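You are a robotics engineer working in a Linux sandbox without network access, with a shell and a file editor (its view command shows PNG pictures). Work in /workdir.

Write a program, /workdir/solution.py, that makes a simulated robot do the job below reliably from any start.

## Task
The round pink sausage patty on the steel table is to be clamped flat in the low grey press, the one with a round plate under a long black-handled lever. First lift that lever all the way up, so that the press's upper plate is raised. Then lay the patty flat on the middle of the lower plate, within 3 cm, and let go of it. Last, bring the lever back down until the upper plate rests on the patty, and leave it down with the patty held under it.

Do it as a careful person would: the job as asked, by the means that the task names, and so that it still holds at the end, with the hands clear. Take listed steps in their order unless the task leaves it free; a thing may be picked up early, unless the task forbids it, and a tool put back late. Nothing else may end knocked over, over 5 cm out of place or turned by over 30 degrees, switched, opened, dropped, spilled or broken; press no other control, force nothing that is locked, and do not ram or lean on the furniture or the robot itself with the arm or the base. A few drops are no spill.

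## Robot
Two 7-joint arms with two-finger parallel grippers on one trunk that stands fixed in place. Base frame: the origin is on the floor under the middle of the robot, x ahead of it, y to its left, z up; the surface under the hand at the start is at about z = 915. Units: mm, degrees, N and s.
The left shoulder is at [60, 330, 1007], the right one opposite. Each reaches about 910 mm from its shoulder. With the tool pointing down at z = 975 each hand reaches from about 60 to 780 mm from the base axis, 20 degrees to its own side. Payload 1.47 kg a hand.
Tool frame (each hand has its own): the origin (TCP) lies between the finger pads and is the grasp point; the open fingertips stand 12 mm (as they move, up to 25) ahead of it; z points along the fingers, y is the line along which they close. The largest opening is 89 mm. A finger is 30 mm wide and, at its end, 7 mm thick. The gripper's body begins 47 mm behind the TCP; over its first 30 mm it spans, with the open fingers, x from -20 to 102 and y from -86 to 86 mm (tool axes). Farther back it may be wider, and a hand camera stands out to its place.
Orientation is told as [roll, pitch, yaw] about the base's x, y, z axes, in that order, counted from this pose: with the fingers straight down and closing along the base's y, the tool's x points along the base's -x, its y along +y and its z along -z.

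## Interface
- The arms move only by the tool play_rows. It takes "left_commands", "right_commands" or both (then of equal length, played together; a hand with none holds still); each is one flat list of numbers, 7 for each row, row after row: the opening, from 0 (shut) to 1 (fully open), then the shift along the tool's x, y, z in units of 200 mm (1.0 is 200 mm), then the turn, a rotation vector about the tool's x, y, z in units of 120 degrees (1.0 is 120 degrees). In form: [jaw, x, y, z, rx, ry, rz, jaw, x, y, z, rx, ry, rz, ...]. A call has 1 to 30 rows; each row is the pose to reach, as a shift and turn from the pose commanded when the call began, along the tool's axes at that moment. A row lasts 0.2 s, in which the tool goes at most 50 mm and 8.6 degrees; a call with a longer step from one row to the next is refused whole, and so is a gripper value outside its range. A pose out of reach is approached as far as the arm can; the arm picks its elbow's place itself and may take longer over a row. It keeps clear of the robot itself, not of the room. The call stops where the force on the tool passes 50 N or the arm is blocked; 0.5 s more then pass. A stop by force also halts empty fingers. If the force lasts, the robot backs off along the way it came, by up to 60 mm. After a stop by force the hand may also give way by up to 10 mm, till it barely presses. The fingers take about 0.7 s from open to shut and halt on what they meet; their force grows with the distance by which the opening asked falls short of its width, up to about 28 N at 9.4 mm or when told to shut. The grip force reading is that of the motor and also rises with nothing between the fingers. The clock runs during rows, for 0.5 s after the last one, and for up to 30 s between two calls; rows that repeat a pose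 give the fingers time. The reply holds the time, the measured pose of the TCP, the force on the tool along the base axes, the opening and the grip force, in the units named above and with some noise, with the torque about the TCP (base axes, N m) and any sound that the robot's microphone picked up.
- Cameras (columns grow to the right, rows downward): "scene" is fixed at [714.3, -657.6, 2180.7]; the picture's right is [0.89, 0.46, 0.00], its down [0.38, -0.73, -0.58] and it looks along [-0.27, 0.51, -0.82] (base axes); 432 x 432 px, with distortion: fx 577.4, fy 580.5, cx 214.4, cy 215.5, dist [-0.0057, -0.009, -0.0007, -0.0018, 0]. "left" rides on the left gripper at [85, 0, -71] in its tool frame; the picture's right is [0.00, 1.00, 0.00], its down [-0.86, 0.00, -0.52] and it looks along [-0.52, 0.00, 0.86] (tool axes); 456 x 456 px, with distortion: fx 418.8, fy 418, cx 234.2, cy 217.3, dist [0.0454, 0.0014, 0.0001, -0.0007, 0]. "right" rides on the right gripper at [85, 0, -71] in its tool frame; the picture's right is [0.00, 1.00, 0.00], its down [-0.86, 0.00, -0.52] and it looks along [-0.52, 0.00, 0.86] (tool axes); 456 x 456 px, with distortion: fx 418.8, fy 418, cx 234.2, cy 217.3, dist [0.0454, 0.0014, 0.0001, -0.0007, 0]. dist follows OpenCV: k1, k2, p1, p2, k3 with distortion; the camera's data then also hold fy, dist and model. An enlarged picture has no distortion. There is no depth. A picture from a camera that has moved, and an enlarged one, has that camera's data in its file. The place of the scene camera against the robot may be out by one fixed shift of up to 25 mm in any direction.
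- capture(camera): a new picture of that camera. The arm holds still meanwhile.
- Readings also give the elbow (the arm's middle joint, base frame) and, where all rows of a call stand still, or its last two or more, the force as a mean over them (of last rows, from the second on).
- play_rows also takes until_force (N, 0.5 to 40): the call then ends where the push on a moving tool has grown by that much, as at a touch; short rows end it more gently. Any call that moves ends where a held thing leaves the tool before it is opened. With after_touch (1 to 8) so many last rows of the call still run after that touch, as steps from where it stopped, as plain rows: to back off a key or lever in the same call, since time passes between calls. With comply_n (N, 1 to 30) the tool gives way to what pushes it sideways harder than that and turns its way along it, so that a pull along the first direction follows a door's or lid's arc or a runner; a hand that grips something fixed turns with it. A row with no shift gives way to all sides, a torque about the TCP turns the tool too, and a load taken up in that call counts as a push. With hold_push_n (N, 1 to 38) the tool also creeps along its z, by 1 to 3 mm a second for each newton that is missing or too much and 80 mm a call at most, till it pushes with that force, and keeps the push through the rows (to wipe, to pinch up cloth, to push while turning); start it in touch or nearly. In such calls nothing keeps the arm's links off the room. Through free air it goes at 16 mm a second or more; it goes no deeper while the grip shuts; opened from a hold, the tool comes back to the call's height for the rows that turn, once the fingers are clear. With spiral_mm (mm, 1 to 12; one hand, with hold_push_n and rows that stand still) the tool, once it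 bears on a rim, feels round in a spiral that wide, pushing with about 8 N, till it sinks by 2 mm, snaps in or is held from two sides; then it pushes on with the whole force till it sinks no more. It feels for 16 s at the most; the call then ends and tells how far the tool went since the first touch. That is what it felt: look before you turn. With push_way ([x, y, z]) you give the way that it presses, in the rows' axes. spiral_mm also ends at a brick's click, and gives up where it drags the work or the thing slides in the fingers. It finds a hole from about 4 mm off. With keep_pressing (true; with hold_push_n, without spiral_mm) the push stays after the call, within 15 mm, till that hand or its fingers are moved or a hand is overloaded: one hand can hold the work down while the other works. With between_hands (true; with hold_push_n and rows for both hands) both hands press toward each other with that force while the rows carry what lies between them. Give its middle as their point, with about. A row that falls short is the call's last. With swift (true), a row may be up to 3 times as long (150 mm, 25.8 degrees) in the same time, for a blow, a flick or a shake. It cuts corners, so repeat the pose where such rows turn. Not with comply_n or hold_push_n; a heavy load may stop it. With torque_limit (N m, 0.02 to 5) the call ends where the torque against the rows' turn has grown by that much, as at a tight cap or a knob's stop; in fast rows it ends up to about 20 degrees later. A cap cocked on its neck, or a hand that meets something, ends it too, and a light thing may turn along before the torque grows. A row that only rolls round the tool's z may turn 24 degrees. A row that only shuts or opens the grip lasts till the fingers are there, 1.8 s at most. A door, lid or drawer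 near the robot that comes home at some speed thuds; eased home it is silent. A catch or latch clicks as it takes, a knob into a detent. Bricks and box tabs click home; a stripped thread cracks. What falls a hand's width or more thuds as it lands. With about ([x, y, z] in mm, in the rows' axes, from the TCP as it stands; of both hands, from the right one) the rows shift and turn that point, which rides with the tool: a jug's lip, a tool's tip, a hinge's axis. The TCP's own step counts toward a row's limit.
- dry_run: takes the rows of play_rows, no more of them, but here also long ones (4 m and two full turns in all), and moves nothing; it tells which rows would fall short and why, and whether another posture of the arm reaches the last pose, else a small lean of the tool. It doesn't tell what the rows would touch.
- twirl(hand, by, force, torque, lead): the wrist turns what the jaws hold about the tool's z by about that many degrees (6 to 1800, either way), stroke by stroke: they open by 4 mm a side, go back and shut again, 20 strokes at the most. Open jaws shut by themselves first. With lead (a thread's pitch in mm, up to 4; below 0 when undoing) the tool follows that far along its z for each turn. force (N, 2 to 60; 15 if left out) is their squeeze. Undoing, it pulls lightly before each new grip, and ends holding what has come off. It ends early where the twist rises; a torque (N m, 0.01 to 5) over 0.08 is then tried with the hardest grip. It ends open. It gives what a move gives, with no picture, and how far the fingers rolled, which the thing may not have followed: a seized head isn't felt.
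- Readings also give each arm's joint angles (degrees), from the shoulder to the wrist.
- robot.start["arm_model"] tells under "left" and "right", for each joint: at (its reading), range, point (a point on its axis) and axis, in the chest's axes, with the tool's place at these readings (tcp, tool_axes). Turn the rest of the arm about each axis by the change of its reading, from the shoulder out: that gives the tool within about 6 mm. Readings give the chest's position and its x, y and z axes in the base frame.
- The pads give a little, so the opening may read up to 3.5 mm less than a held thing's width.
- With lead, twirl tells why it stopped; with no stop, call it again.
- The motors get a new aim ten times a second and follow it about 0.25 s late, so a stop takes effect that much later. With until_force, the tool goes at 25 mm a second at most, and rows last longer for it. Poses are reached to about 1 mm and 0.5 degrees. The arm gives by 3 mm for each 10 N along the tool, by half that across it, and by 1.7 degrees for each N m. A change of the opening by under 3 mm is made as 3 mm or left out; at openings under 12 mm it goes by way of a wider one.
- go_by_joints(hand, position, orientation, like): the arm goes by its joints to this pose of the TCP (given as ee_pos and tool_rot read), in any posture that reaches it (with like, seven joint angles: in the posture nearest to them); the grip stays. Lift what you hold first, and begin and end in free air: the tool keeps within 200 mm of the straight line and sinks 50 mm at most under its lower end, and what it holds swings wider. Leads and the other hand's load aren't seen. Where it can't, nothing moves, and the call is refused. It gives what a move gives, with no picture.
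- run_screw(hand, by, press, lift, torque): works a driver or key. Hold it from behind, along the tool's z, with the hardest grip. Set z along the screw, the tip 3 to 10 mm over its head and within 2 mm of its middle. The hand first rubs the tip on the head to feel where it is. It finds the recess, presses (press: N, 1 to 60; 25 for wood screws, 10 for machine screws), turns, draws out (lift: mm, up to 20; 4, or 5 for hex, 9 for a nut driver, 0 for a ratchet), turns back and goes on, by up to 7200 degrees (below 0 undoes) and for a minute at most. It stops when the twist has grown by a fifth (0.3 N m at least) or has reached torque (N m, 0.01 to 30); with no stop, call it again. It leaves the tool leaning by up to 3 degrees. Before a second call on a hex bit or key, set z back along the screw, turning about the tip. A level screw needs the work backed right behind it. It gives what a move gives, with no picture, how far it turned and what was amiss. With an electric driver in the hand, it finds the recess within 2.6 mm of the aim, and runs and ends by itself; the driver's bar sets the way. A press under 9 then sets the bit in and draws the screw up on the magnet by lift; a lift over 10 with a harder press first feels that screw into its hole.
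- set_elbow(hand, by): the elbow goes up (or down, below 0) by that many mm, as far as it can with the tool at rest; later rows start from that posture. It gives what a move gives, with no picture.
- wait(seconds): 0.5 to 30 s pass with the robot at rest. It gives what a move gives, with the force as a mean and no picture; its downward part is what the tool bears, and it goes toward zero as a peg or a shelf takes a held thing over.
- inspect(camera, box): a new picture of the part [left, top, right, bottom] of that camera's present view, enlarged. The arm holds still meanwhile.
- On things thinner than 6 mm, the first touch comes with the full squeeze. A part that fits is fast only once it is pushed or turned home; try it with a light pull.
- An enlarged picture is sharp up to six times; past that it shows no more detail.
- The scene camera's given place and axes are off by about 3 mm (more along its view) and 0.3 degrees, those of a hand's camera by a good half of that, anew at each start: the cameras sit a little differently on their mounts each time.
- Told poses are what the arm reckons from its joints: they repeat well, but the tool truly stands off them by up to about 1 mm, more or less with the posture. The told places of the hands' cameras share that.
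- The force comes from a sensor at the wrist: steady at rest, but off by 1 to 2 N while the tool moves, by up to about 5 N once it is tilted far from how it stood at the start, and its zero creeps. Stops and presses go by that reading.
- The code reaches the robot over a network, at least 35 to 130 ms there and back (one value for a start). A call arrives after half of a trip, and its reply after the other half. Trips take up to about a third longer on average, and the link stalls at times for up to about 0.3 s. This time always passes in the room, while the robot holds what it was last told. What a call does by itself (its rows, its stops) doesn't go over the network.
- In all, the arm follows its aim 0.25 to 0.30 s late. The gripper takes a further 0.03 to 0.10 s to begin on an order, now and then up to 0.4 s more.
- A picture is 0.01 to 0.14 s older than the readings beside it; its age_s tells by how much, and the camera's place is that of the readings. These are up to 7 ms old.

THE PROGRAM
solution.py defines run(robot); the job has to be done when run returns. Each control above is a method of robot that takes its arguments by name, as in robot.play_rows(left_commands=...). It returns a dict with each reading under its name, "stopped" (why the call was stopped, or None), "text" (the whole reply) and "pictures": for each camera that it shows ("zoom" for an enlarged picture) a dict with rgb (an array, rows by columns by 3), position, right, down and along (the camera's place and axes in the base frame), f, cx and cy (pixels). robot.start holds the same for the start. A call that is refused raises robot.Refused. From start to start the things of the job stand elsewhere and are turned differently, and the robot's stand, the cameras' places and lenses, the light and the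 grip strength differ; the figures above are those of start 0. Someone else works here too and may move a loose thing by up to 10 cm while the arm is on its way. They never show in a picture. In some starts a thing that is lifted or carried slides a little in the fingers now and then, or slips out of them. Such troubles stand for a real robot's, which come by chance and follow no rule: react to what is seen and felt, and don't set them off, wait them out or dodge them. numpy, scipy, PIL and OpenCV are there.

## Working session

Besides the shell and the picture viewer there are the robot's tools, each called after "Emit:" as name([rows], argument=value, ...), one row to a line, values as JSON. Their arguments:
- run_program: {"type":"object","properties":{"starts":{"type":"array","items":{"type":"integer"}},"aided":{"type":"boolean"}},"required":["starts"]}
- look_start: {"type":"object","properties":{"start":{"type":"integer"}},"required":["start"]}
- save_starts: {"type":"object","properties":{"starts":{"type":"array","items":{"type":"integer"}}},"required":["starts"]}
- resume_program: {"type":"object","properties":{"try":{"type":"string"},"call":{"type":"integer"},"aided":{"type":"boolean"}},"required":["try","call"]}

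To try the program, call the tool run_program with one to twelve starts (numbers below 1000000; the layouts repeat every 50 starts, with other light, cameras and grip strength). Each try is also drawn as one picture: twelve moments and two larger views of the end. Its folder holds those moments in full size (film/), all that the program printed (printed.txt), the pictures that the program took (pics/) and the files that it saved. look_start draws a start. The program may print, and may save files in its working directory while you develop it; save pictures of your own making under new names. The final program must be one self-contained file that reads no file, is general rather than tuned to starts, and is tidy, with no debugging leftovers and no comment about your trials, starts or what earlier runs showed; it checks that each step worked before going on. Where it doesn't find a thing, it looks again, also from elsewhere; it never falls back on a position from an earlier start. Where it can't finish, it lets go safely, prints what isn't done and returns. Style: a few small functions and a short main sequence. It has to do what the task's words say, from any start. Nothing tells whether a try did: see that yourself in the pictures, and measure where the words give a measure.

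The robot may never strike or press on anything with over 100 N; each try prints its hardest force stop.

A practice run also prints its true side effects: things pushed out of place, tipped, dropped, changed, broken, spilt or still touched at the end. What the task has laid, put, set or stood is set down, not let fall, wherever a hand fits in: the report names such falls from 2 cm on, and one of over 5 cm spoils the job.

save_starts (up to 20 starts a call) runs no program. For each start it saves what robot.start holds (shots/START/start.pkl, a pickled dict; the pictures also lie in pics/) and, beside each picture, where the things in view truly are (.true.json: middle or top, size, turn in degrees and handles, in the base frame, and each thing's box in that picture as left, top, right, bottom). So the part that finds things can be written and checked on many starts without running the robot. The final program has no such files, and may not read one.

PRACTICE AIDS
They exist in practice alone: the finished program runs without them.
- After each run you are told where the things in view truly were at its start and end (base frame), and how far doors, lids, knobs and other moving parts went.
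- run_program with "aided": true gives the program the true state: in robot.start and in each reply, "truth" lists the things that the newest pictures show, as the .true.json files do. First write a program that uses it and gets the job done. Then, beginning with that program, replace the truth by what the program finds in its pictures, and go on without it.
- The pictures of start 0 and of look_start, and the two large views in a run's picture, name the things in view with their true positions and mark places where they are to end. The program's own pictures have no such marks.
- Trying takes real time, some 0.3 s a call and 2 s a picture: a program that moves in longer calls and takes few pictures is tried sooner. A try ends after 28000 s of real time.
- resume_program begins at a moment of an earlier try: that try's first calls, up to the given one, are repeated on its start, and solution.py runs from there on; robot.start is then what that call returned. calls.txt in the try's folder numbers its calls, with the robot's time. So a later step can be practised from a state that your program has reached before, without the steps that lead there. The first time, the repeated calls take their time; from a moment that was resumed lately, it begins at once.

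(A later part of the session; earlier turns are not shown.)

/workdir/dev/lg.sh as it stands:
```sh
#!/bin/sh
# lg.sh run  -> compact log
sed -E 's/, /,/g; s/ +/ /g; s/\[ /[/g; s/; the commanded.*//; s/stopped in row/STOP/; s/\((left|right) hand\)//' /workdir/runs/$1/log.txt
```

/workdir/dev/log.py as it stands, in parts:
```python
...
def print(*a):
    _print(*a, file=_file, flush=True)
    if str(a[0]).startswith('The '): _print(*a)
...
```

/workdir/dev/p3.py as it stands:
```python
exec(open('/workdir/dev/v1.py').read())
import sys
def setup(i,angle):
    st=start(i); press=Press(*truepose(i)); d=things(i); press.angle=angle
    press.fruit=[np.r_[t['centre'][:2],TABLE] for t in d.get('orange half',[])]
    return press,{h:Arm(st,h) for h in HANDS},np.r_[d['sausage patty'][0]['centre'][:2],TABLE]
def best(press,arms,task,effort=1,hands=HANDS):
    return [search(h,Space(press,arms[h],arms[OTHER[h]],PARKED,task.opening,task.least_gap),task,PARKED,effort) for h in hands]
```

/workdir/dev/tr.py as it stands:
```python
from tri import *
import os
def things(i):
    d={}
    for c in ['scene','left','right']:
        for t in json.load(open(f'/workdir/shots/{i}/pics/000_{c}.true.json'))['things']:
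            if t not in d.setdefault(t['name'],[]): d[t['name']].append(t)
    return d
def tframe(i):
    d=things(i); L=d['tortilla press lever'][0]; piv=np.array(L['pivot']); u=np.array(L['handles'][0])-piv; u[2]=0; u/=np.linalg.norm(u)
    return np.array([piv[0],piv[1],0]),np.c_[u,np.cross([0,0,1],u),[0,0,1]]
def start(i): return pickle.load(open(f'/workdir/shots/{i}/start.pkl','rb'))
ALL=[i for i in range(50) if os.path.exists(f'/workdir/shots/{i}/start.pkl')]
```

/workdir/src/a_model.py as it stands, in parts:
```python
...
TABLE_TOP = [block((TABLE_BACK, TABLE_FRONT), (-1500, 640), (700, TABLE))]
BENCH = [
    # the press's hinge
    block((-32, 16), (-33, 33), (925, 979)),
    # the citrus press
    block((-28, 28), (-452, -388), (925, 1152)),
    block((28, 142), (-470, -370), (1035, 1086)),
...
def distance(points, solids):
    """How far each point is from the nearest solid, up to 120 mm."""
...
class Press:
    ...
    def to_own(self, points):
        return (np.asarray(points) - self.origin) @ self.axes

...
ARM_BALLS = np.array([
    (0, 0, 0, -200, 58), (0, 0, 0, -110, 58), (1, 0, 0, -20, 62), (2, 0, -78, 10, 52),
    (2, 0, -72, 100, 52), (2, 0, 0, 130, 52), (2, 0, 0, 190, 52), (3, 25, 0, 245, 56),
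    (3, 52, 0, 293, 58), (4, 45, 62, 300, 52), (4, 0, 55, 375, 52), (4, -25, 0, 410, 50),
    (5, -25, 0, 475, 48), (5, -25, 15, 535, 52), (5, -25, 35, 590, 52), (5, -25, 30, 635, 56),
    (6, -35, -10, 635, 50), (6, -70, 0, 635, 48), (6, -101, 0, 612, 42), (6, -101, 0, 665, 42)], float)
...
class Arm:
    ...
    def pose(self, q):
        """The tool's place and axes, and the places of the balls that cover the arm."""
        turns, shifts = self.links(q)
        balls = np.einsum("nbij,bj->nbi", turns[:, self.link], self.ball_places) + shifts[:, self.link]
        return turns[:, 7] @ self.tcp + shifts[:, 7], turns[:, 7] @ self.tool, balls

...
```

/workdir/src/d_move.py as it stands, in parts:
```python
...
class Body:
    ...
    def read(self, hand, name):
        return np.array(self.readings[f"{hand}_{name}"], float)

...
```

```bash
cd /workdir; grep -c REFUSED runs/046_*/log.txt; grep -hoE "go_b dq[0-9]+" runs/046_*/log.txt | sed 's/go_b dq//' | sort -n | uniq -c | tr '\n' ';'; echo; for d in runs/046_*; do echo "== $d lifts $(grep -c '>> lift_patty' $d/log.txt) stalls $(grep -c 'swing_lever stalls' $d/log.txt)"; dev/lg.sh $(basename $d) | grep -E "STOP|blocked|stopped|go_b dq([3-9][0-9]|[0-9]{3})" | cut -c1-230; cat $d/printed.txt; done
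```

```text
runs/046_start673/log.txt:0
runs/046_start707/log.txt:0
runs/046_start712/log.txt:0
runs/046_start716/log.txt:0
runs/046_start723/log.txt:0
runs/046_start730/log.txt:0
runs/046_start733/log.txt:0
runs/046_start741/log.txt:0
runs/046_start748/log.txt:0
runs/046_start757/log.txt:0
runs/046_start773/log.txt:0
runs/046_start780/log.txt:0
    341 0;    441 1;    227 2;    108 3;    106 4;     42 5;     37 6;     16 7;     13 8;     12 9;      4 10;      6 11;      7 12;      2 13;      2 14;      1 15;      5 16;      2 17;      1 18;      1 19;      1 27;      1 30;      1 44;
== runs/046_start673 lifts 2 stalls 0
#158 play n11 318.6 l [670.2,218.2,951.6] [-0.2,-3.9,-143.1] F [0.1,0.3,0.4] op 74.2 8.2 q [-17 40 40 72 -22 80 59] STOP 11 : the force on the tool changed by as much as was asked
== runs/046_start707 lifts 2 stalls 3
#53 play n4 102.9 l [860.6,54.4,992.1] [76.9,36.6,-146.0] F [3.3,1.3,-3.3] op 30.4 2.4 q [-132 -78 102 67 156 65 -39] STOP 4 : the arm was blocked (hand on something outside)
#157 play n30 284.9 r [513.6,-281.5,969.4] [0.0,45.0,171.8] F [-0.2,-0.4,-0.5] op 71.2 0.0 q [-34 -28 52 156 39 1 -8] STOP 6 : the held thing left the tool
#184 go_b dq44 379.2 r [112.1,-284.9,1341.9] [-46.7,74.8,-137.9] F [0.6,0.0,-0.5] op 88.8 0.0 q [-18 -56 -31 124 65 136 -66] 
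#185 go_b dq30 380.4 r [111.1,-287.4,1332.2] [-26.3,56.1,-133.6] F [0.3,0.2,0.4] op 88.8 0.0 q [-11 -62 -26 113 48 127 -52] 
#211 play n6 428.6 l [863.4,34.1,1109.4] [77.9,47.2,-156.0] F [-2.0,-2.2,1.2] op 31.2 2.8 q [0 58 33 45 58 34 -49] STOP 6 : the arm was blocked (hand on something outside)
#213 play n6 432.8 l [869.3,40.4,1088.4] [86.8,41.7,-144.1] F [-3.2,-1.7,1.6] op 30.8 1.5 q [-4 59 43 52 70 25 -61] STOP 4 : the arm was blocked (forearm on something outside)
#215 play n5 436.8 l [871.3,46.1,1087.0] [85.8,41.6,-145.2] F [-2.7,-1.0,2.4] op 30.8 1.8 q [-4 59 42 51 69 26 -59] STOP 5 : the arm was blocked (forearm on something outside)
#216 play n5 438.7 l [871.2,46.9,1088.1] [86.1,41.9,-145.1] F [0.2,-0.2,0.5] op 30.0 0.0 q [-5 60 42 51 69 26 -60] STOP 4 : the arm was blocked (forearm on something outside)
#217 play n5 440.2 l [870.8,47.9,1088.6] [86.3,42.3,-145.3] F [0.1,-0.3,0.3] op 30.0 0.0 q [-5 59 42 51 69 26 -60] STOP 3 : the arm was blocked (forearm on something outside)
#218 play n5 442.6 l [870.8,49.4,1095.6] [86.5,42.3,-145.0] F [2.1,0.6,-4.6] op 30.8 2.4 q [-5 59 42 51 68 26 -59] STOP 4 : the arm was blocked (forearm on something outside)
#261 play n3 521.3 l [894.6,39.8,963.2] [66.2,25.0,-148.8] F [-4.1,-1.0,2.8] op 31.2 2.2 q [23 73 -29 33 99 41 -20] STOP 3 : the arm was blocked (hand on something outside)
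== runs/046_start712 lifts 1 stalls 0
#103 play n10 163.0 l [486.9,-96.7,956.8] [-0.1,-17.1,15.4] F [0.0,0.3,0.4] op 72.5 3.5 q [58 21 -10 95 -14 58 -108] STOP 10 : the force on the tool changed by as much as was asked
#104 play n3 164.3 l [486.8,-96.9,956.7] [-0.1,-17.1,15.4] F [0.0,0.1,0.4] op 72.5 3.6 q [58 21 -10 95 -14 58 -108] STOP 3 : the force on the tool changed by as much as was asked
== runs/046_start716 lifts 1 stalls 0
#65 play n3 105.6 l [693.2,0.6,1286.6] [-94.0,-65.1,39.6] F [-2.5,-2.1,0.5] op 31.6 2.1 q [-12 15 41 86 100 26 93] STOP 3 : the arm was blocked (hand on something outside)
== runs/046_start723 lifts 6 stalls 0
#106 play n30 196.5 l [533.8,-4.9,970.3] [0.0,-18.8,-2.1] F [0.2,-0.3,0.1] op 70.7 0.0 q [18 11 22 108 -21 48 -131] STOP 12 : the held thing left the tool
#125 play n30 257.8 l [502.1,439.1,970.1] [-0.1,-18.5,0.4] F [0.4,0.1,-0.1] op 70.7 0.0 q [-109 61 112 132 -64 69 -150] STOP 29 : the held thing left the tool
#155 play n18 309.4 l [606.1,335.7,978.4] [0.0,-8.2,-133.0] F [-0.1,0.0,-0.4] op 70.4 0.1 q [-50 32 62 89 -22 81 61] STOP 9 : the held thing left the tool
#168 play n4 337.5 l [586.2,336.8,965.5] [0.2,-6.8,-96.2] F [0.1,0.2,-0.3] op 71.6 0.0 q [-63 27 71 102 -20 69 97] STOP 4 : the held thing left the tool
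#181 play n15 388.1 l [631.7,283.8,961.5] [0.0,-6.0,-102.7] F [0.3,0.7,-0.4] op 71.3 0.1 q [-46 38 66 89 -29 75 100] STOP 8 : the held thing left the tool
#199 play n9 429.2 l [669.8,219.4,952.6] [0.1,-6.3,-131.2] F [0.4,0.2,0.6] op 74.1 10.0 q [-29 51 66 70 -40 86 79] STOP 9 : the force on the tool changed by as much as was asked
== runs/046_start730 lifts 2 stalls 0
== runs/046_start733 lifts 2 stalls 0
#105 play n30 188.9 l [497.2,-43.0,963.4] [-0.1,4.9,114.8] F [0.3,-1.2,2.6] op 71.8 0.6 q [38 17 2 97 2 62 -26] STOP 12 : the held thing left the tool
#122 play n8 223.5 l [527.8,-44.4,952.9] [0.0,-9.6,41.6] F [0.4,0.3,0.4] op 74.4 7.5 q [35 25 9 87 -14 68 -90] STOP 8 : the force on the tool changed by as much as was asked
== runs/046_start741 lifts 1 stalls 0
#122 play n15 235.5 l [513.6,-128.5,955.3] [0.5,47.8,166.1] F [-0.3,0.6,1.3] op 74.2 8.3 q [33 17 18 111 -75 30 94] STOP 15 : the force on the tool changed by as much as was asked
== runs/046_start748 lifts 1 stalls 0
#110 play n8 167.6 r [477.9,-131.3,952.2] [-0.1,-4.4,-32.3] F [-0.3,0.1,0.4] op 73.9 9.0 q [-7 -2 34 122 -3 58 -120] STOP 8 : the force on the tool changed by as much as was asked
== runs/046_start757 lifts 2 stalls 1
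#55 play n4 104.8 l [859.6,56.8,993.9] [76.9,36.5,-146.5] F [3.6,0.4,-7.0] op 30.8 2.4 q [-133 -78 102 68 156 66 -39] STOP 4 : the arm was blocked (hand on something outside)
#253 play n3 494.5 l [893.3,41.9,965.1] [72.2,22.5,-145.0] F [-0.7,-0.8,-0.4] op 30.8 1.1 q [26 71 -34 40 114 42 -27] STOP 3 : the arm was blocked (hand on something outside)
== runs/046_start773 lifts 2 stalls 0
#103 play n20 196.9 l [510.3,377.3,941.0] [0.5,50.3,-131.2] F [0.2,-0.9,0.5] op 74.8 6.9 q [16 -13 -9 146 -78 42 115] STOP 20 : the force on the tool changed by as much as was asked
#123 play n8 241.8 l [672.9,221.1,952.9] [-0.1,-6.2,-127.3] F [-0.4,-0.1,0.5] op 74.3 5.7 q [-28 50 64 69 -38 86 82] STOP 8 : the force on the tool changed by as much as was asked
== runs/046_start780 lifts 2 stalls 0
#142 play n17 276.3 l [482.6,368.5,939.8] [0.2,-20.5,44.5] F [0.2,-1.1,-1.3] op 74.5 6.6 q [55 -25 -51 141 -47 51 -102] STOP 17 : the force on the tool changed by as much as was asked
#162 play n12 313.7 l [654.6,223.6,953.2] [0.0,-12.0,-120.7] F [0.5,0.7,0.0] op 74.1 6.3 q [1 32 7 76 7 78 65] STOP 12 : the force on the tool changed by as much as was asked
```

```bash
cd /workdir && dev/lg.sh 046_start707 | awk '/^#186 /{p=1} p' | cut -c1-220 | grep -v "disc" | head -170
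```

```text
#186 go_b dq0 381.8 r [107.6,-300.2,1328.8] [-17.1,39.2,-145.0] F [0.4,-0.1,0.2] op 88.8 0.0 q [13 -69 -15 104 23 116 -21] 
#187 go_b dq1 382.9 r [97.4,-316.3,1337.2] [-8.1,26.9,-161.1] F [0.0,0.0,0.1] op 88.8 0.1 q [5 -62 -7 92 12 126 -12] 
#188 go_b dq0 383.9 r [80.4,-330.0,1355.7] [0.1,20.2,179.9] F [0.2,-0.1,-0.2] op 88.8 0.1 q [0 -55 0 80 0 135 0] 
#189 go_b dq1 385.9 l [136.3,271.6,1332.7] [2.5,13.3,163.8] F [-0.5,0.2,0.1] op 55.6 0.0 q [-6 -50 3 86 12 131 -11] 
#190 go_b dq1 386.9 l [188.8,223.2,1307.8] [10.4,11.7,150.0] F [0.2,0.1,0.1] op 55.6 0.1 q [-14 -46 6 93 25 128 -24] 
#191 go_b dq3 388.0 l [238.8,187.4,1285.6] [21.2,16.9,139.9] F [-0.7,0.1,-0.3] op 55.6 0.0 q [-19 -41 8 100 38 123 -36] 
#192 go_b dq2 389.1 l [290.1,166.5,1271.2] [31.4,27.7,135.6] F [-0.2,0.2,-0.1] op 55.6 0.1 q [-28 -36 11 106 51 120 -49] 
#193 go_b dq4 390.1 l [344.1,163.2,1264.7] [41.4,42.7,138.1] F [-0.2,-0.1,-0.1] op 55.6 0.1 q [-34 -32 13 113 64 116 -62] 
#194 go_b dq4 391.2 l [363.7,143.3,1262.3] [54.4,56.2,147.9] F [-0.2,-0.1,0.0] op 55.6 0.0 q [-36 -33 16 123 78 113 -71] 
#195 go_b dq4 392.3 l [389.8,142.4,1259.1] [78.8,67.2,174.2] F [-0.1,-0.1,0.2] op 55.6 0.0 q [-40 -34 18 133 92 110 -80] 
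#196 go_b dq4 393.4 l [417.3,163.9,1250.6] [116.8,69.4,-140.9] F [-0.4,0.3,0.4] op 55.6 0.0 q [-43 -35 21 143 106 108 -89] 
#197 go_b dq4 394.7 l [447.4,158.8,1246.2] [148.0,80.5,-105.2] F [-0.2,0.0,0.2] op 55.6 0.1 q [-47 -34 27 141 109 104 -103] 
#198 go_b dq4 395.8 l [476.8,154.7,1241.7] [-134.5,79.3,-23.4] F [0.2,-0.3,0.3] op 55.6 0.1 q [-51 -33 33 139 113 100 -116] 
#199 go_b dq4 396.9 l [504.2,151.0,1235.5] [-110.2,68.4,5.1] F [-0.2,-0.1,0.0] op 55.6 0.1 q [-55 -32 39 137 116 96 -130] 
#200 play n6 401.1 l [541.6,69.1,1246.1] [-109.1,68.1,6.0] F [-0.1,-0.1,0.1] op 55.6 0.2 q [-54 -28 52 128 123 82 -130] 
#201 play n3 402.7 l [541.6,69.1,1246.1] [-109.0,68.0,6.2] F [0.0,-0.3,0.3] op 23.6 28.0 q [-54 -28 52 128 123 82 -130] 
#202 play n3 404.1 l [541.6,69.1,1246.2] [-108.2,68.4,6.9] F [0.0,-0.2,0.1] op 30.0 0.0 q [-54 -28 52 128 123 82 -130] 
#203 play n6 406.6 l [577.5,57.0,1250.3] [-117.2,75.2,-3.3] F [-21.0,-5.5,-4.6] op 34.4 10.8 q [-60 -18 62 119 119 76 -125] 
>> feel_lever (95.05109862081713,6122.3835180734295) [0.0s]
>> seat_depth 27.509600317820386 [0.0s]
#204 play n6 409.1 l [619.3,42.8,1252.0] [-139.6,81.5,-25.7] F [-18.8,-15.7,-2.1] op 36.0 10.5 q [-64 6 80 108 106 54 -124] 
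>> feel_lever (88.08134232991092,5205.28254564712) [0.0s]
>> seat_depth 40.640780363864444 [0.0s]
#205 play n6 411.5 l [660.1,37.4,1248.7] [157.3,84.4,-88.2] F [-22.3,-17.7,1.2] op 36.0 10.6 q [-47 20 71 98 96 41 -116] 
>> feel_lever (80.3386494198649,6171.369758382333) [0.0s]
>> seat_depth 44.72243365663906 [0.0s]
#206 play n6 414.7 l [703.8,36.3,1238.9] [116.4,79.7,-129.0] F [-17.8,-17.5,5.5] op 36.0 21.0 q [-35 30 64 89 87 37 -106] 
>> feel_lever (71.36255219003665,5152.043088192659) [0.0s]
>> seat_depth 44.58315666931499 [0.0s]
#207 play n6 417.7 l [745.6,36.1,1221.5] [103.5,71.9,-140.2] F [-17.0,-15.7,9.7] op 36.4 13.2 q [-27 36 59 80 82 34 -97] 
>> feel_lever (62.43044928164959,5436.7504469242085) [0.0s]
>> seat_depth 43.57132581521654 [0.0s]
#208 play n6 420.1 l [783.1,35.7,1197.9] [96.6,64.2,-144.8] F [-14.6,-14.9,14.1] op 34.4 10.7 q [-20 42 54 72 77 32 -86] 
>> feel_lever (53.5341211425049,5589.182078419579) [0.0s]
>> seat_depth 42.73744600418241 [0.0s]
#209 play n6 422.6 l [815.4,35.4,1170.7] [88.4,57.5,-150.6] F [-10.8,-15.9,20.3] op 36.0 15.0 q [-12 47 47 63 70 31 -73] 
>> feel_lever (45.412162147016176,6103.2305864045065) [0.0s]
>> seat_depth 41.59099957444384 [0.0s]
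#210 play n6 425.1 l [843.6,35.3,1139.8] [83.5,51.4,-153.2] F [1.7,-20.3,28.6] op 36.4 17.1 q [-6 53 40 54 64 32 -60] 
>> feel_lever (37.205784210481546,5980.385184746702) [0.0s]
>> seat_depth 40.47630172883353 [0.0s]
#211 play n6 428.6 l [863.4,34.1,1109.4] [77.9,47.2,-156.0] F [-2.0,-2.2,1.2] op 31.2 2.8 q [0 58 33 45 58 34 -49] STOP 6 : the arm was blocked (hand on something outside)
>> feel_lever (29.816253331581542,556.8426419345744) [0.0s]
#212 play n6 431.3 l [865.8,42.0,1094.2] [87.9,42.9,-144.4] F [-13.7,-9.5,14.3] op 34.0 11.2 q [-5 59 44 52 71 26 -63] 
>> feel_lever (26.4429401925145,5337.962677915539) [0.0s]
#213 play n6 432.8 l [869.3,40.4,1088.4] [86.8,41.7,-144.1] F [-3.2,-1.7,1.6] op 30.8 1.5 q [-4 59 43 52 70 25 -61] STOP 4 : the arm was blocked (forearm on something outside)
>> feel_lever (24.95790704686325,778.6287558654035) [0.0s]
#214 play n4 434.5 l [865.1,57.5,1095.1] [87.2,45.4,-145.6] F [-0.2,-0.4,1.0] op 30.0 0.6 q [-8 58 43 54 70 28 -65] 
>> swing_lever stalls [0.1s]
#215 play n5 436.8 l [871.3,46.1,1087.0] [85.8,41.6,-145.2] F [-2.7,-1.0,2.4] op 30.8 1.8 q [-4 59 42 51 69 26 -59] STOP 5 : the arm was blocked (forearm on something outside)
>> feel_lever (23.860250700307482,674.7176743606956) [0.0s]
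#216 play n5 438.7 l [871.2,46.9,1088.1] [86.1,41.9,-145.1] F [0.2,-0.2,0.5] op 30.0 0.0 q [-5 60 42 51 69 26 -60] STOP 4 : the arm was blocked (forearm on something outside)
>> feel_lever (23.882204824767093,-180.0427548998004) [0.0s]
#217 play n5 440.2 l [870.8,47.9,1088.6] [86.3,42.3,-145.3] F [0.1,-0.3,0.3] op 30.0 0.0 q [-5 59 42 51 69 26 -60] STOP 3 : the arm was blocked (forearm on something outside)
>> feel_lever (23.90345720835652,-220.63859657933295) [0.0s]
#218 play n5 442.6 l [870.8,49.4,1095.6] [86.5,42.3,-145.0] F [2.1,0.6,-4.6] op 30.8 2.4 q [-5 59 42 51 68 26 -59] STOP 4 : the arm was blocked (forearm on something outside)
>> feel_lever (24.936080347413604,-1773.5171640153821) [0.0s]
#219 play n3 444.0 l [864.6,55.7,1095.3] [87.2,45.4,-145.5] F [4.9,0.2,-4.1] op 31.2 2.7 q [-8 58 44 54 70 27 -65] 
>> swing_lever stalls [0.0s]
#220 play n3 446.3 l [864.8,55.9,1095.2] [87.1,45.3,-145.6] F [-0.1,-0.1,0.6] op 55.6 0.0 q [-8 58 44 54 70 27 -65] 
#221 play n4 448.9 l [833.4,94.5,1099.6] [87.7,45.6,-145.2] F [0.1,-0.2,0.4] op 55.6 0.1 q [-20 50 50 70 78 28 -74] 
#222 go_b dq0 450.0 l [776.9,54.5,1190.7] [82.3,55.3,-160.9] F [-0.7,-0.3,0.4] op 55.6 0.0 q [-18 38 44 72 69 40 -66] 
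#223 go_b dq0 451.0 l [705.0,27.0,1255.3] [63.8,60.4,173.9] F [0.3,0.3,0.7] op 55.6 0.1 q [-15 27 39 73 61 52 -58] 
#224 go_b dq3 452.1 l [626.3,19.3,1296.4] [40.2,57.0,147.7] F [-0.4,-0.2,0.3] op 55.6 0.0 q [-16 16 37 74 51 63 -49] 
#225 go_b dq7 453.9 l [548.6,35.8,1321.0] [23.6,47.8,134.0] F [-0.2,-0.3,0.3] op 55.6 0.0 q [-17 4 34 75 43 75 -41] 
#226 go_b dq0 455.0 l [469.8,73.5,1342.9] [12.9,37.4,131.3] F [-0.2,0.0,0.2] op 55.6 0.1 q [-9 -8 22 76 35 87 -33] 
#227 go_b dq0 456.0 l [386.1,129.2,1361.1] [5.6,28.5,137.0] F [0.2,-0.1,0.3] op 55.6 0.0 q [-7 -20 17 77 26 99 -25] 
#228 go_b dq1 457.1 l [293.7,195.2,1374.2] [0.3,23.6,147.9] F [-0.2,0.0,0.1] op 55.6 0.1 q [-5 -32 11 79 18 111 -17] 
#229 go_b dq1 458.3 l [191.5,264.4,1374.5] [-2.0,21.1,162.8] F [-0.1,-0.1,0.1] op 55.6 0.0 q [-1 -44 6 79 8 123 -8] 
#230 go_b dq0 459.4 l [80.5,330.9,1355.0] [0.0,20.3,180.0] F [-0.3,0.0,0.1] op 55.6 0.0 q [0 -55 0 80 0 135 0] 
>> work_lever False angle 24.9 [17.0s]
#231 capture {'camera': 'scene'}
>> lever_angle 23.5 [0.0s]
>> search Plan left score 0.36 room 0.62 choice [8. 6. 39. 82. 83. 100. 76.] q [32. 35. -32. 91. 136. 61. -83.] [0.6s]
>> search Plan right score 0.35 room 0.65 choice [67. 8. 0. 22. 48. 0. 47.] q [-2. 37. 26. 82. 111. 33. -87.] [0.6s]
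>> search Plan left score 0.37 room 0.63 choice [44. 12. 48. 82. 84. 98. 77.] q [19. 34. -15. 88. 131. 56. -87.] [2.7s]
>> search Plan right score 0.36 room 0.65 choice [98. 13. 0. 22. 54. 0. 41.] q [17. 34. -2. 82. 116. 42. -79.] [2.7s]
>> search Plan left score 0.38 room 0.63 choice [10. 25. 48. 82. 84. 100. 71.] q [25. 35. -23. 89. 133. 59. -85.] [4.1s]
>> search Plan right score 0.36 room 0.65 choice [78. 29. 0. 22. 52. 0. 43.] q [12. 34. 5. 82. 115. 40. -81.] [4.4s]
#232 go_b dq1 477.4 l [169.2,279.7,1353.5] [7.7,15.4,163.1] F [-0.2,0.0,0.1] op 55.6 0.1 q [2 -44 -2 82 14 128 -8] 
#233 go_b dq1 478.6 l [250.2,226.3,1342.9] [19.6,15.5,150.7] F [-0.3,0.0,0.1] op 55.6 0.0 q [3 -33 -3 85 27 122 -16] 
#234 go_b dq0 479.8 l [325.3,177.3,1328.4] [34.0,19.9,144.3] F [-0.4,0.0,0.1] op 55.6 0.2 q [2 -22 -4 87 41 116 -25] 
#235 go_b dq1 481.0 l [402.1,136.7,1308.4] [49.4,27.0,145.3] F [-0.4,-0.2,0.2] op 55.6 0.1 q [5 -11 -7 89 55 110 -33] 
#236 go_b dq1 482.2 l [484.5,111.0,1276.2] [66.0,32.3,154.6] F [-0.2,0.1,-0.2] op 55.6 0.1 q [5 0 -8 91 69 104 -41] 
#237 go_b dq12 484.1 l [530.8,72.4,1305.2] [72.5,48.1,164.6] F [-0.1,-0.1,0.3] op 55.6 0.1 q [7 1 -6 92 78 90 -52] 
#238 go_b dq2 485.6 l [572.4,44.7,1331.3] [83.3,59.3,-179.0] F [-0.1,-0.1,0.3] op 55.6 0.0 q [32 2 -26 92 88 77 -63] 
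#239 go_b dq15 486.7 l [607.1,26.0,1347.2] [97.6,66.4,-156.8] F [0.0,-0.1,0.2] op 55.6 0.2 q [34 3 -23 92 97 63 -74] 
#240 go_b dq6 488.0 l [632.1,14.2,1351.6] [110.9,69.1,-134.1] F [-0.1,-0.1,0.2] op 55.6 0.1 q [58 4 -43 93 107 50 -84] 
#241 go_b dq3 489.2 l [689.1,18.1,1277.4] [102.7,63.8,-138.1] F [-0.1,-0.2,0.2] op 55.6 0.0 q [52 15 -43 92 117 54 -85] 
#242 go_b dq2 490.3 l [750.5,52.9,1185.5] [98.3,55.2,-137.2] F [-0.1,0.0,0.2] op 55.6 0.1 q [36 24 -30 90 124 55 -85] 
#243 go_b dq2 491.4 l [805.4,117.9,1084.5] [96.9,43.9,-131.6] F [0.1,-0.6,0.0] op 55.6 0.1 q [23 34 -22 89 133 58 -85] 
#244 play n6 495.5 l [867.1,56.2,1090.6] [96.5,44.5,-131.3] F [0.1,-0.2,0.4] op 55.6 0.1 q [24 51 -21 61 133 47 -77] 
#245 play n3 497.2 l [866.2,54.8,1091.1] [96.7,44.6,-131.3] F [-1.6,-1.9,1.5] op 23.6 27.1 q [24 50 -20 62 133 47 -77] 
#246 play n3 498.6 l [866.8,55.7,1090.7] [96.7,44.7,-131.3] F [0.2,-0.3,0.3] op 30.0 0.1 q [24 51 -20 62 133 47 -77] 
#247 play n6 501.0 l [879.4,45.4,1070.0] [88.8,40.0,-136.7] F [-9.0,-4.0,16.4] op 33.6 9.5 q [24 56 -21 53 126 42 -64] 
>> feel_lever (20.48658509588096,5287.305834862639) [0.0s]
#248 play n6 503.4 l [891.6,43.4,1027.0] [78.9,34.3,-142.4] F [-4.6,-5.8,17.6] op 34.0 9.9 q [24 63 -24 45 115 39 -47] 
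>> feel_lever (12.02502668607123,5120.429373962875) [0.0s]
>> seat_depth 30.20762391505752 [0.0s]
#249 play n3 505.9 l [895.0,41.8,987.4] [71.5,29.1,-145.9] F [0.5,-7.8,18.3] op 33.6 9.5 q [24 69 -27 39 107 39 -32] 
>> feel_lever (4.5241446853564184,5033.205768981224) [0.0s]
>> seat_depth 31.210262622442336 [0.0s]
#250 play n3 507.1 l [895.3,41.9,985.1] [71.1,28.8,-146.3] F [-3.2,-6.1,18.4] op 34.0 9.8 q [23 69 -27 38 106 39 -31] 
>> feel_lever (4.082254876910915,5169.2060149149565) [0.0s]
#251 play n3 508.5 l [895.3,41.7,982.0] [70.5,28.3,-146.4] F [-3.8,-6.0,19.0] op 34.0 10.1 q [23 70 -27 38 106 39 -30] 
>> feel_lever (3.518634499427282,5338.711816740475) [0.0s]
#252 play n3 509.8 l [895.4,41.6,977.4] [69.9,27.8,-146.7] F [-4.6,-7.0,17.9] op 34.0 9.8 q [23 70 -28 37 105 39 -29] 
>> feel_lever (2.6273518246759653,5027.899495726863) [0.0s]
#253 play n3 511.0 l [895.3,41.5,976.1] [69.4,27.5,-147.0] F [0.7,-8.4,19.3] op 34.0 9.7 q [23 70 -28 37 104 39 -28] 
>> feel_lever (2.402855322577303,5319.331283615371) [0.0s]
#254 play n3 512.2 l [895.2,41.4,973.7] [69.0,27.2,-146.9] F [1.0,-7.7,19.1] op 34.0 9.6 q [24 70 -28 37 104 39 -27] 
>> feel_lever (1.9624157228524832,5256.228250619538) [0.0s]
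#255 play n3 513.4 l [895.1,41.3,970.2] [68.5,26.4,-147.2] F [-1.0,-8.2,18.7] op 34.0 9.9 q [23 71 -28 36 103 40 -26] 
>> feel_lever (1.2920605925404878,5168.987869798868) [0.0s]
#256 play n3 514.6 l [895.1,41.4,967.3] [68.1,26.2,-147.7] F [-1.1,-8.2,19.3] op 34.0 10.2 q [23 72 -28 35 103 40 -25] 
>> feel_lever (0.6966698699912696,5339.233742475529) [0.0s]
#257 play n3 515.9 l [895.1,41.2,965.5] [67.6,25.8,-147.6] F [-2.4,-7.5,19.8] op 34.4 10.6 q [23 72 -29 35 102 40 -24] 
>> feel_lever (0.4286679522008145,5483.034350477183) [0.0s]
#258 play n3 517.1 l [894.4,41.2,963.6] [67.1,25.6,-147.9] F [-1.2,-7.1,21.1] op 34.4 10.7 q [23 72 -29 35 102 40 -23] 
>> feel_lever (0.09652282248552642,5822.277558603417) [0.0s]
#259 play n3 518.3 l [894.4,41.0,962.4] [66.8,25.2,-148.3] F [-1.7,-7.3,23.0] op 34.4 11.4 q [23 72 -29 34 101 40 -22] 
>> feel_lever (-0.11383979925395124,6352.717374959116) [0.0s]
#260 play n3 519.5 l [894.0,41.0,961.7] [66.4,24.7,-148.5] F [-5.6,-6.4,24.2] op 35.2 13.6 q [23 73 -30 34 100 41 -21] 
>> feel_lever (-0.13942563104048417,6693.871423624439) [0.0s]
#261 play n3 521.3 l [894.6,39.8,963.2] [66.2,25.0,-148.8] F [-4.1,-1.0,2.8] op 31.2 2.2 q [23 73 -29 33 99 41 -20] STOP 3 : the arm was blocked (hand on something outside)
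>> feel_lever (-0.08605237587871571,722.6863304096127) [0.0s]
#262 play n4 523.0 l [897.3,52.7,975.2] [72.1,29.2,-144.8] F [-1.0,-2.8,1.5] op 30.8 1.9 q [22 68 -24 41 108 38 -36] 
>> swing_lever bears [0.1s]
#263 play n3 524.7 l [898.1,53.8,974.1] [72.0,29.4,-144.9] F [0.1,-0.2,0.1] op 55.9 0.1 q [22 68 -24 41 108 38 -36] 
#264 play n6 528.7 l [840.6,112.5,996.8] [72.0,29.4,-144.9] F [0.0,-0.2,0.2] op 55.9 0.0 q [23 45 -21 74 112 43 -53] 
#265 go_b dq1 530.8 l [807.0,68.9,1060.3] [65.3,37.2,-159.8] F [0.2,-0.5,0.3] op 55.9 0.1 q [27 39 -23 74 97 48 -50] 
#266 go_b dq2 531.8 l [764.1,40.0,1112.0] [53.8,42.5,-176.7] F [-0.3,-0.3,0.1] op 55.9 0.0 q [31 32 -26 75 82 53 -47] 
#267 go_b dq2 533.7 l [721.2,31.0,1153.1] [39.9,44.4,166.5] F [0.1,0.0,0.1] op 55.9 0.1 q [35 26 -29 75 68 57 -44] 
#268 go_b dq3 534.8 l [679.9,40.8,1187.8] [26.0,42.5,152.5] F [0.2,-0.2,0.1] op 55.9 0.0 q [40 20 -32 76 54 62 -41] 
#269 go_b dq2 535.9 l [617.4,88.4,1265.0] [33.9,39.3,157.2] F [0.0,-0.4,0.4] op 55.9 0.0 q [37 9 -32 76 50 74 -34] 
#270 go_b dq7 536.9 l [537.6,137.8,1328.0] [37.7,35.3,159.3] F [-0.1,-0.2,0.3] op 55.9 0.0 q [36 -2 -32 77 45 85 -26] 
#271 go_b dq1 538.0 l [442.7,185.0,1373.6] [37.9,30.9,160.6] F [-0.3,-0.1,-0.1] op 55.9 0.0 q [22 -14 -21 78 41 97 -18] 
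#272 go_b dq0 539.0 l [338.2,224.1,1396.6] [35.1,26.0,161.9] F [0.0,-0.6,0.1] op 55.9 0.1 q [17 -25 -18 79 36 109 -10] 
#273 go_b dq1 540.1 l [255.0,266.5,1388.7] [22.5,23.0,163.0] F [-0.3,0.0,0.0] op 55.9 0.0 q [13 -35 -12 79 24 117 -6] 
#274 go_b dq0 541.2 l [169.5,302.6,1374.2] [10.5,20.8,169.0] F [-0.4,-0.2,0.2] op 55.9 0.1 q [6 -45 -6 80 12 126 -3] 
#275 go_b dq1 542.2 l [80.7,329.7,1354.6] [0.3,20.3,-179.9] F [-0.4,-0.2,-0.1] op 55.9 0.0 q [-1 -55 0 80 0 135 -1] 
>> work_lever True angle -0.1 [17.2s]
#276 capture {'camera': 'scene'}
>> lever_angle 1.0 [0.0s]
#277 capture {'camera': 'scene'}
>> find_patty None [0.1s]
>> is_clamped True [0.1s]
```

View /workdir/runs/046_start707/film.png

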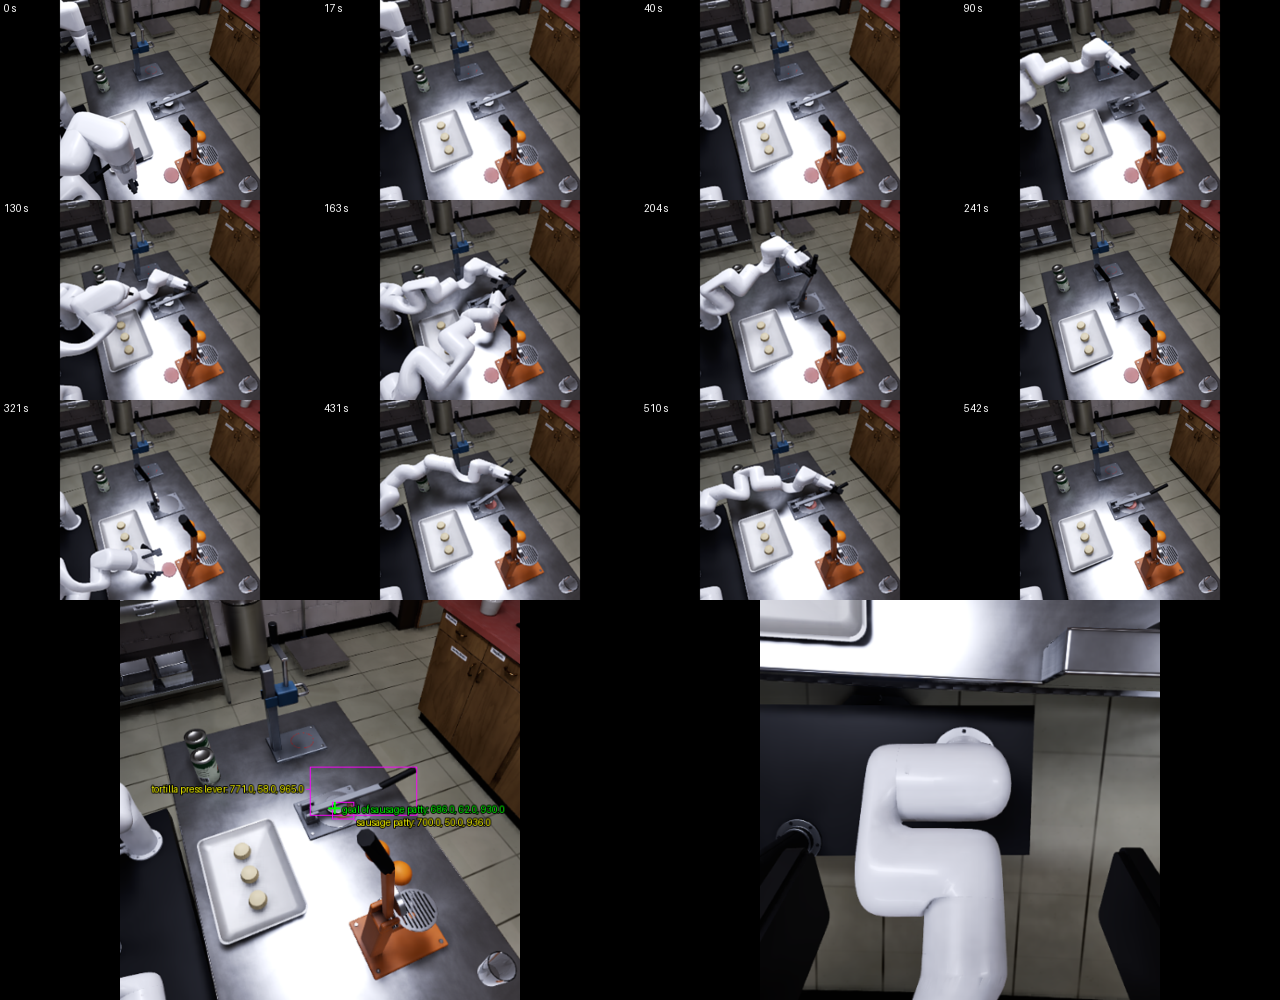

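```bash
cd /workdir/dev && cat v1.py | head -30; dev/lg.sh 046_start707 2>/dev/null; ./lg.sh 046_start707 | awk '/^#176 /{p=1} /^#184 /{p=0} p' | grep -E "search" | cut -c1-200; cat > i1.py <<'E'
exec(open("p3.py").read())
import re,glob
num=lambda s: np.array([float(x) for x in re.findall(r'-?\d+\.?\d*',s)])
press,arms,_=setup(7,50)
for l in open('/workdir/runs/046_start707/log.txt'):
    m=re.match(r'#(\d+) (go_b|play) (\w+) [\d.]+ ([lr]) (\[.*?\]) (\[.*?\]) F.* q (\[.*?\])',l)
    if m and 199<=int(m[1])<=221:
        q=num(m[7]); arm=arms['left']; place,axes,balls=arm.pose(q[None])
        own=press.to_own(balls[0])
        g=np.array([distance(own,[s])-ARM_BALLS[:,4] for s in BENCH])[:,3:]
        k=np.unravel_index(g.argmin(),g.shape)
        print(m[1],q,'gap',g.min().round(),'solid',k[0],'ball',k[1]+3,'elbow',balls[0,8].round(), 'STOP' if 'stopped' in l else '')
E
python3 i1.py
```

```text
from tr import *
import time
for f in 'a_model b_vision c_plan'.split(): exec(open(f'/workdir/src/{f}.py').read())
np.set_printoptions(suppress=True,precision=1,linewidth=170)
def truepose(i):
    o,A=tframe(i); return np.array([o[0],o[1],np.degrees(np.arctan2(A[1,0],A[0,0]))])
199 [ -55.  -32.   39.  137.  116.   96. -130.] gap 62.0 solid 0 ball 8 elbow [  18.  212. 1277.] 
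200 [ -54.  -28.   52.  128.  123.   82. -130.] gap 62.0 solid 0 ball 8 elbow [  29.  217. 1281.] 
201 [ -54.  -28.   52.  128.  123.   82. -130.] gap 62.0 solid 0 ball 8 elbow [  29.  217. 1281.] 
202 [ -54.  -28.   52.  128.  123.   82. -130.] gap 62.0 solid 0 ball 8 elbow [  29.  217. 1281.] 
203 [ -60.  -18.   62.  119.  119.   76. -125.] gap 62.0 solid 0 ball 8 elbow [  66.  249. 1293.] 
204 [ -64.    6.   80.  108.  106.   54. -124.] gap 62.0 solid 0 ball 8 elbow [ 124.  343. 1298.] 
205 [ -47.   20.   71.   98.   96.   41. -116.] gap 62.0 solid 0 ball 8 elbow [ 175.  381. 1277.] 
206 [ -35.   30.   64.   89.   87.   37. -106.] gap 54.0 solid 7 ball 18 elbow [ 223.  387. 1249.] 
207 [-27.  36.  59.  80.  82.  34. -97.] gap 54.0 solid 7 ball 18 elbow [ 253.  378. 1228.] 
208 [-20.  42.  54.  72.  77.  32. -86.] gap 51.0 solid 7 ball 18 elbow [ 280.  365. 1204.] 
209 [-12.  47.  47.  63.  70.  31. -73.] gap 57.0 solid 7 ball 18 elbow [ 301.  342. 1181.] 
210 [ -6.  53.  40.  54.  64.  32. -60.] gap 43.0 solid 11 ball 9 elbow [ 320.  324. 1152.] 
211 [  0.  58.  33.  45.  58.  34. -49.] gap 20.0 solid 11 ball 9 elbow [ 332.  302. 1125.] STOP
212 [ -5.  59.  44.  52.  71.  26. -63.] gap 11.0 solid 11 ball 9 elbow [ 333.  317. 1126.] 
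213 [ -4.  59.  43.  52.  70.  25. -61.] gap 12.0 solid 11 ball 9 elbow [ 333.  313. 1125.] STOP
214 [ -8.  58.  43.  54.  70.  28. -65.] gap 17.0 solid 11 ball 9 elbow [ 331.  332. 1130.] 
215 [ -4.  59.  42.  51.  69.  26. -59.] gap 12.0 solid 11 ball 9 elbow [ 333.  314. 1125.] STOP
216 [ -5.  60.  42.  51.  69.  26. -60.] gap 7.0 solid 11 ball 9 elbow [ 335.  319. 1120.] STOP
217 [ -5.  59.  42.  51.  69.  26. -60.] gap 12.0 solid 11 ball 9 elbow [ 333.  319. 1125.] STOP
218 [ -5.  59.  42.  51.  68.  26. -59.] gap 12.0 solid 11 ball 9 elbow [ 333.  319. 1125.] STOP
219 [ -8.  58.  44.  54.  70.  27. -65.] gap 16.0 solid 11 ball 9 elbow [ 331.  331. 1131.] 
220 [ -8.  58.  44.  54.  70.  27. -65.] gap 16.0 solid 11 ball 9 elbow [ 331.  331. 1131.] 
221 [-20.  50.  50.  70.  78.  28. -74.] gap 9.0 solid 7 ball 18 elbow [ 305.  377. 1170.] 
```

```bash
cd /workdir/dev && grep -E "blocked \((forearm|upper|elbow|wrist|[a-z ]* on the)" /workdir/runs/0[234]*/log.txt | sed -E 's/ +/ /g; s/.workdir.runs.//; s/\/log.txt//' | sed -E 's/ F .* q / q /' | cut -c1-220; cat > i2.py <<'E'
exec(open("p3.py").read())
import re,glob
num=lambda s: np.array([float(x) for x in re.findall(r'-?\d+\.?\d*',s)])
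for f in sorted(glob.glob('/workdir/runs/0[234]*/log.txt')):
    if int(f[14:17])<27 or f[14:17]=='045': continue
    i=int(f.split('start')[1].split('/')[0]); press,arms,_=setup(i%50,50)
    rows=[]
    for l in open(f):
        m=re.match(r'#(\d+) (go_b|play) (\w+) [\d.]+ ([lr]) (\[.*?\]) (\[.*?\]) F.* op ([\d.]+).* q (\[.*?\])',l)
        if m:
            q=num(m[8]); arm=arms[{'l':'left','r':'right'}[m[4]]]; place,axes,balls=arm.pose(q[None])
            own=press.to_own(balls[0])
            g=np.array([distance(own,[s])-ARM_BALLS[:,4] for s in BENCH+TABLE_TOP])[:,3:]
            k=np.unravel_index(g.argmin(),g.shape)
            rows.append((int(g.min()),m[1],m[2],m[4],'op'+m[7],f's{k[0]}',f'b{k[1]+3}'))
    rows.sort()
    if rows and rows[0][0]<32: print(f[14:-8],sum(r[0]<20 for r in rows),rows[0], next((r for r in rows if r[5]!=rows[0][5]),None))
E
python3 i2.py
```

```text
043_start673:#2 go_b dq143 10.8 r [107.5, -346.5, 1380.6] [23.9, -40.9, 29.1] q [ -32 53 -151 82 -47 149 -94] stopped (right hand): the arm was blocked (upper arm on something outside); the commanded pose is now the meas
046_start707:#213 play n6 432.8 l [869.3, 40.4, 1088.4] [86.8, 41.7, -144.1] q [ -4 59 43 52 70 25 -61] stopped in row 4 (left hand): the arm was blocked (forearm on something outside); the commanded pose is now th
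046_start707:#215 play n5 436.8 l [871.3, 46.1, 1087.0] [85.8, 41.6, -145.2] q [ -4 59 42 51 69 26 -59] stopped in row 5 (left hand): the arm was blocked (forearm on something outside); the commanded pose is now th
046_start707:#216 play n5 438.7 l [871.2, 46.9, 1088.1] [86.1, 41.9, -145.1] q [ -5 60 42 51 69 26 -60] stopped in row 4 (left hand): the arm was blocked (forearm on something outside); the commanded pose is now th
046_start707:#217 play n5 440.2 l [870.8, 47.9, 1088.6] [86.3, 42.3, -145.3] q [ -5 59 42 51 69 26 -60] stopped in row 3 (left hand): the arm was blocked (forearm on something outside); the commanded pose is now th
046_start707:#218 play n5 442.6 l [870.8, 49.4, 1095.6] [86.5, 42.3, -145.0] q [ -5 59 42 51 68 26 -59] stopped in row 4 (left hand): the arm was blocked (forearm on something outside); the commanded pose is now th
027_start130 2 (16, '48', 'play', 'l', 'op33.9', 's6', 'b18') (19, '44', 'play', 'l', 'op34.7', 's7', 'b18')
027_start157 6 (3, '68', 'play', 'l', 'op55.5', 's7', 'b18') (11, '58', 'play', 'l', 'op55.5', 's0', 'b14')
027_start173 0 (23, '35', 'play', 'l', 'op30.4', 's7', 'b18') (23, '38', 'play', 'l', 'op33.2', 's6', 'b18')
027_start207 13 (5, '32', 'play', 'l', 'op56.1', 's7', 'b18') (15, '50', 'play', 'l', 'op25.6', 's0', 'b14')
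028_start123 1 (18, '74', 'play', 'l', 'op33.9', 's7', 'b18') (20, '76', 'play', 'l', 'op33.9', 's6', 'b18')
028_start157 70 (5, '280', 'play', 'l', 'op32.7', 's0', 'b14') (8, '77', 'play', 'l', 'op33.8', 's7', 'b18')
028_start207 8 (9, '141', 'play', 'l', 'op55.6', 's7', 'b18') (22, '27', 'play', 'l', 'op56.1', 's0', 'b14')
030_start180 0 (24, '27', 'go_b', 'l', 'op55.9', 's7', 'b18') (33, '28', 'play', 'l', 'op55.9', 's0', 'b14')
030_start207 8 (-3, '138', 'play', 'r', 'op88.4', 's1', 'b13') (0, '136', 'play', 'r', 'op71.6', 's13', 'b5')
030_start223 0 (21, '35', 'play', 'l', 'op35.3', 's8', 'b18') (22, '36', 'play', 'l', 'op35.3', 's6', 'b18')
030_start230 0 (27, '35', 'play', 'l', 'op33.7', 's6', 'b18') (28, '33', 'play', 'l', 'op33.7', 's7', 'b18')
030_start273 1 (18, '36', 'play', 'l', 'op33.5', 's6', 'b18') (22, '27', 'play', 'l', 'op56.1', 's0', 'b14')
030_start307 1 (19, '34', 'play', 'l', 'op33.9', 's7', 'b18') (20, '27', 'play', 'l', 'op56.0', 's0', 'b14')
030_start357 3 (9, '34', 'play', 'l', 'op33.9', 's8', 'b18') (15, '33', 'play', 'l', 'op33.9', 's7', 'b18')
039_start530 0 (24, '22', 'go_b', 'l', 'op56.1', 's7', 'b18') (26, '31', 'play', 'l', 'op33.2', 's8', 'b18')
043_start530 0 (21, '23', 'go_b', 'l', 'op56.1', 's7', 'b18') (28, '32', 'play', 'l', 'op33.2', 's8', 'b18')
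043_start607 8 (5, '32', 'play', 'l', 'op33.2', 's7', 'b18') (12, '33', 'play', 'l', 'op33.7', 's8', 'b18')
043_start623 0 (24, '32', 'play', 'l', 'op35.6', 's7', 'b18') (25, '34', 'play', 'l', 'op36.1', 's6', 'b18')
043_start630 0 (27, '26', 'go_b', 'l', 'op56.2', 's7', 'b18') (28, '36', 'play', 'l', 'op33.8', 's6', 'b18')
043_start657 18 (14, '190', 'play', 'l', 'op33.7', 's11', 'b9') (16, '114', 'play', 'l', 'op34.3', 's7', 'b18')
043_start673 1 (19, '2', 'go_b', 'r', 'op89.0', 's13', 'b4') (25, '25', 'go_b', 'l', 'op56.0', 's7', 'b18')
043_start680 0 (24, '28', 'go_b', 'l', 'op55.9', 's7', 'b18') (30, '38', 'play', 'l', 'op34.9', 's6', 'b18')
046_start673 0 (23, '57', 'play', 'l', 'op33.3', 's7', 'b18') (23, '58', 'play', 'l', 'op33.3', 's6', 'b18')
046_start707 15 (6, '216', 'play', 'l', 'op30.0', 's11', 'b9') (8, '221', 'play', 'l', 'op55.6', 's7', 'b18')
046_start723 0 (25, '56', 'play', 'l', 'op33.5', 's6', 'b18') (26, '54', 'play', 'l', 'op33.5', 's7', 'b18')
046_start757 5 (16, '116', 'play', 'l', 'op33.8', 's8', 'b18') (16, '52', 'play', 'l', 'op55.9', 's0', 'b14')
046_start773 0 (27, '44', 'play', 'l', 'op30.4', 's0', 'b14') (29, '41', 'go_b', 'l', 'op56.1', 's7', 'b18')
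046_start780 0 (28, '51', 'play', 'l', 'op34.0', 's7', 'b18') (29, '52', 'play', 'l', 'op34.3', 's8', 'b18')
```

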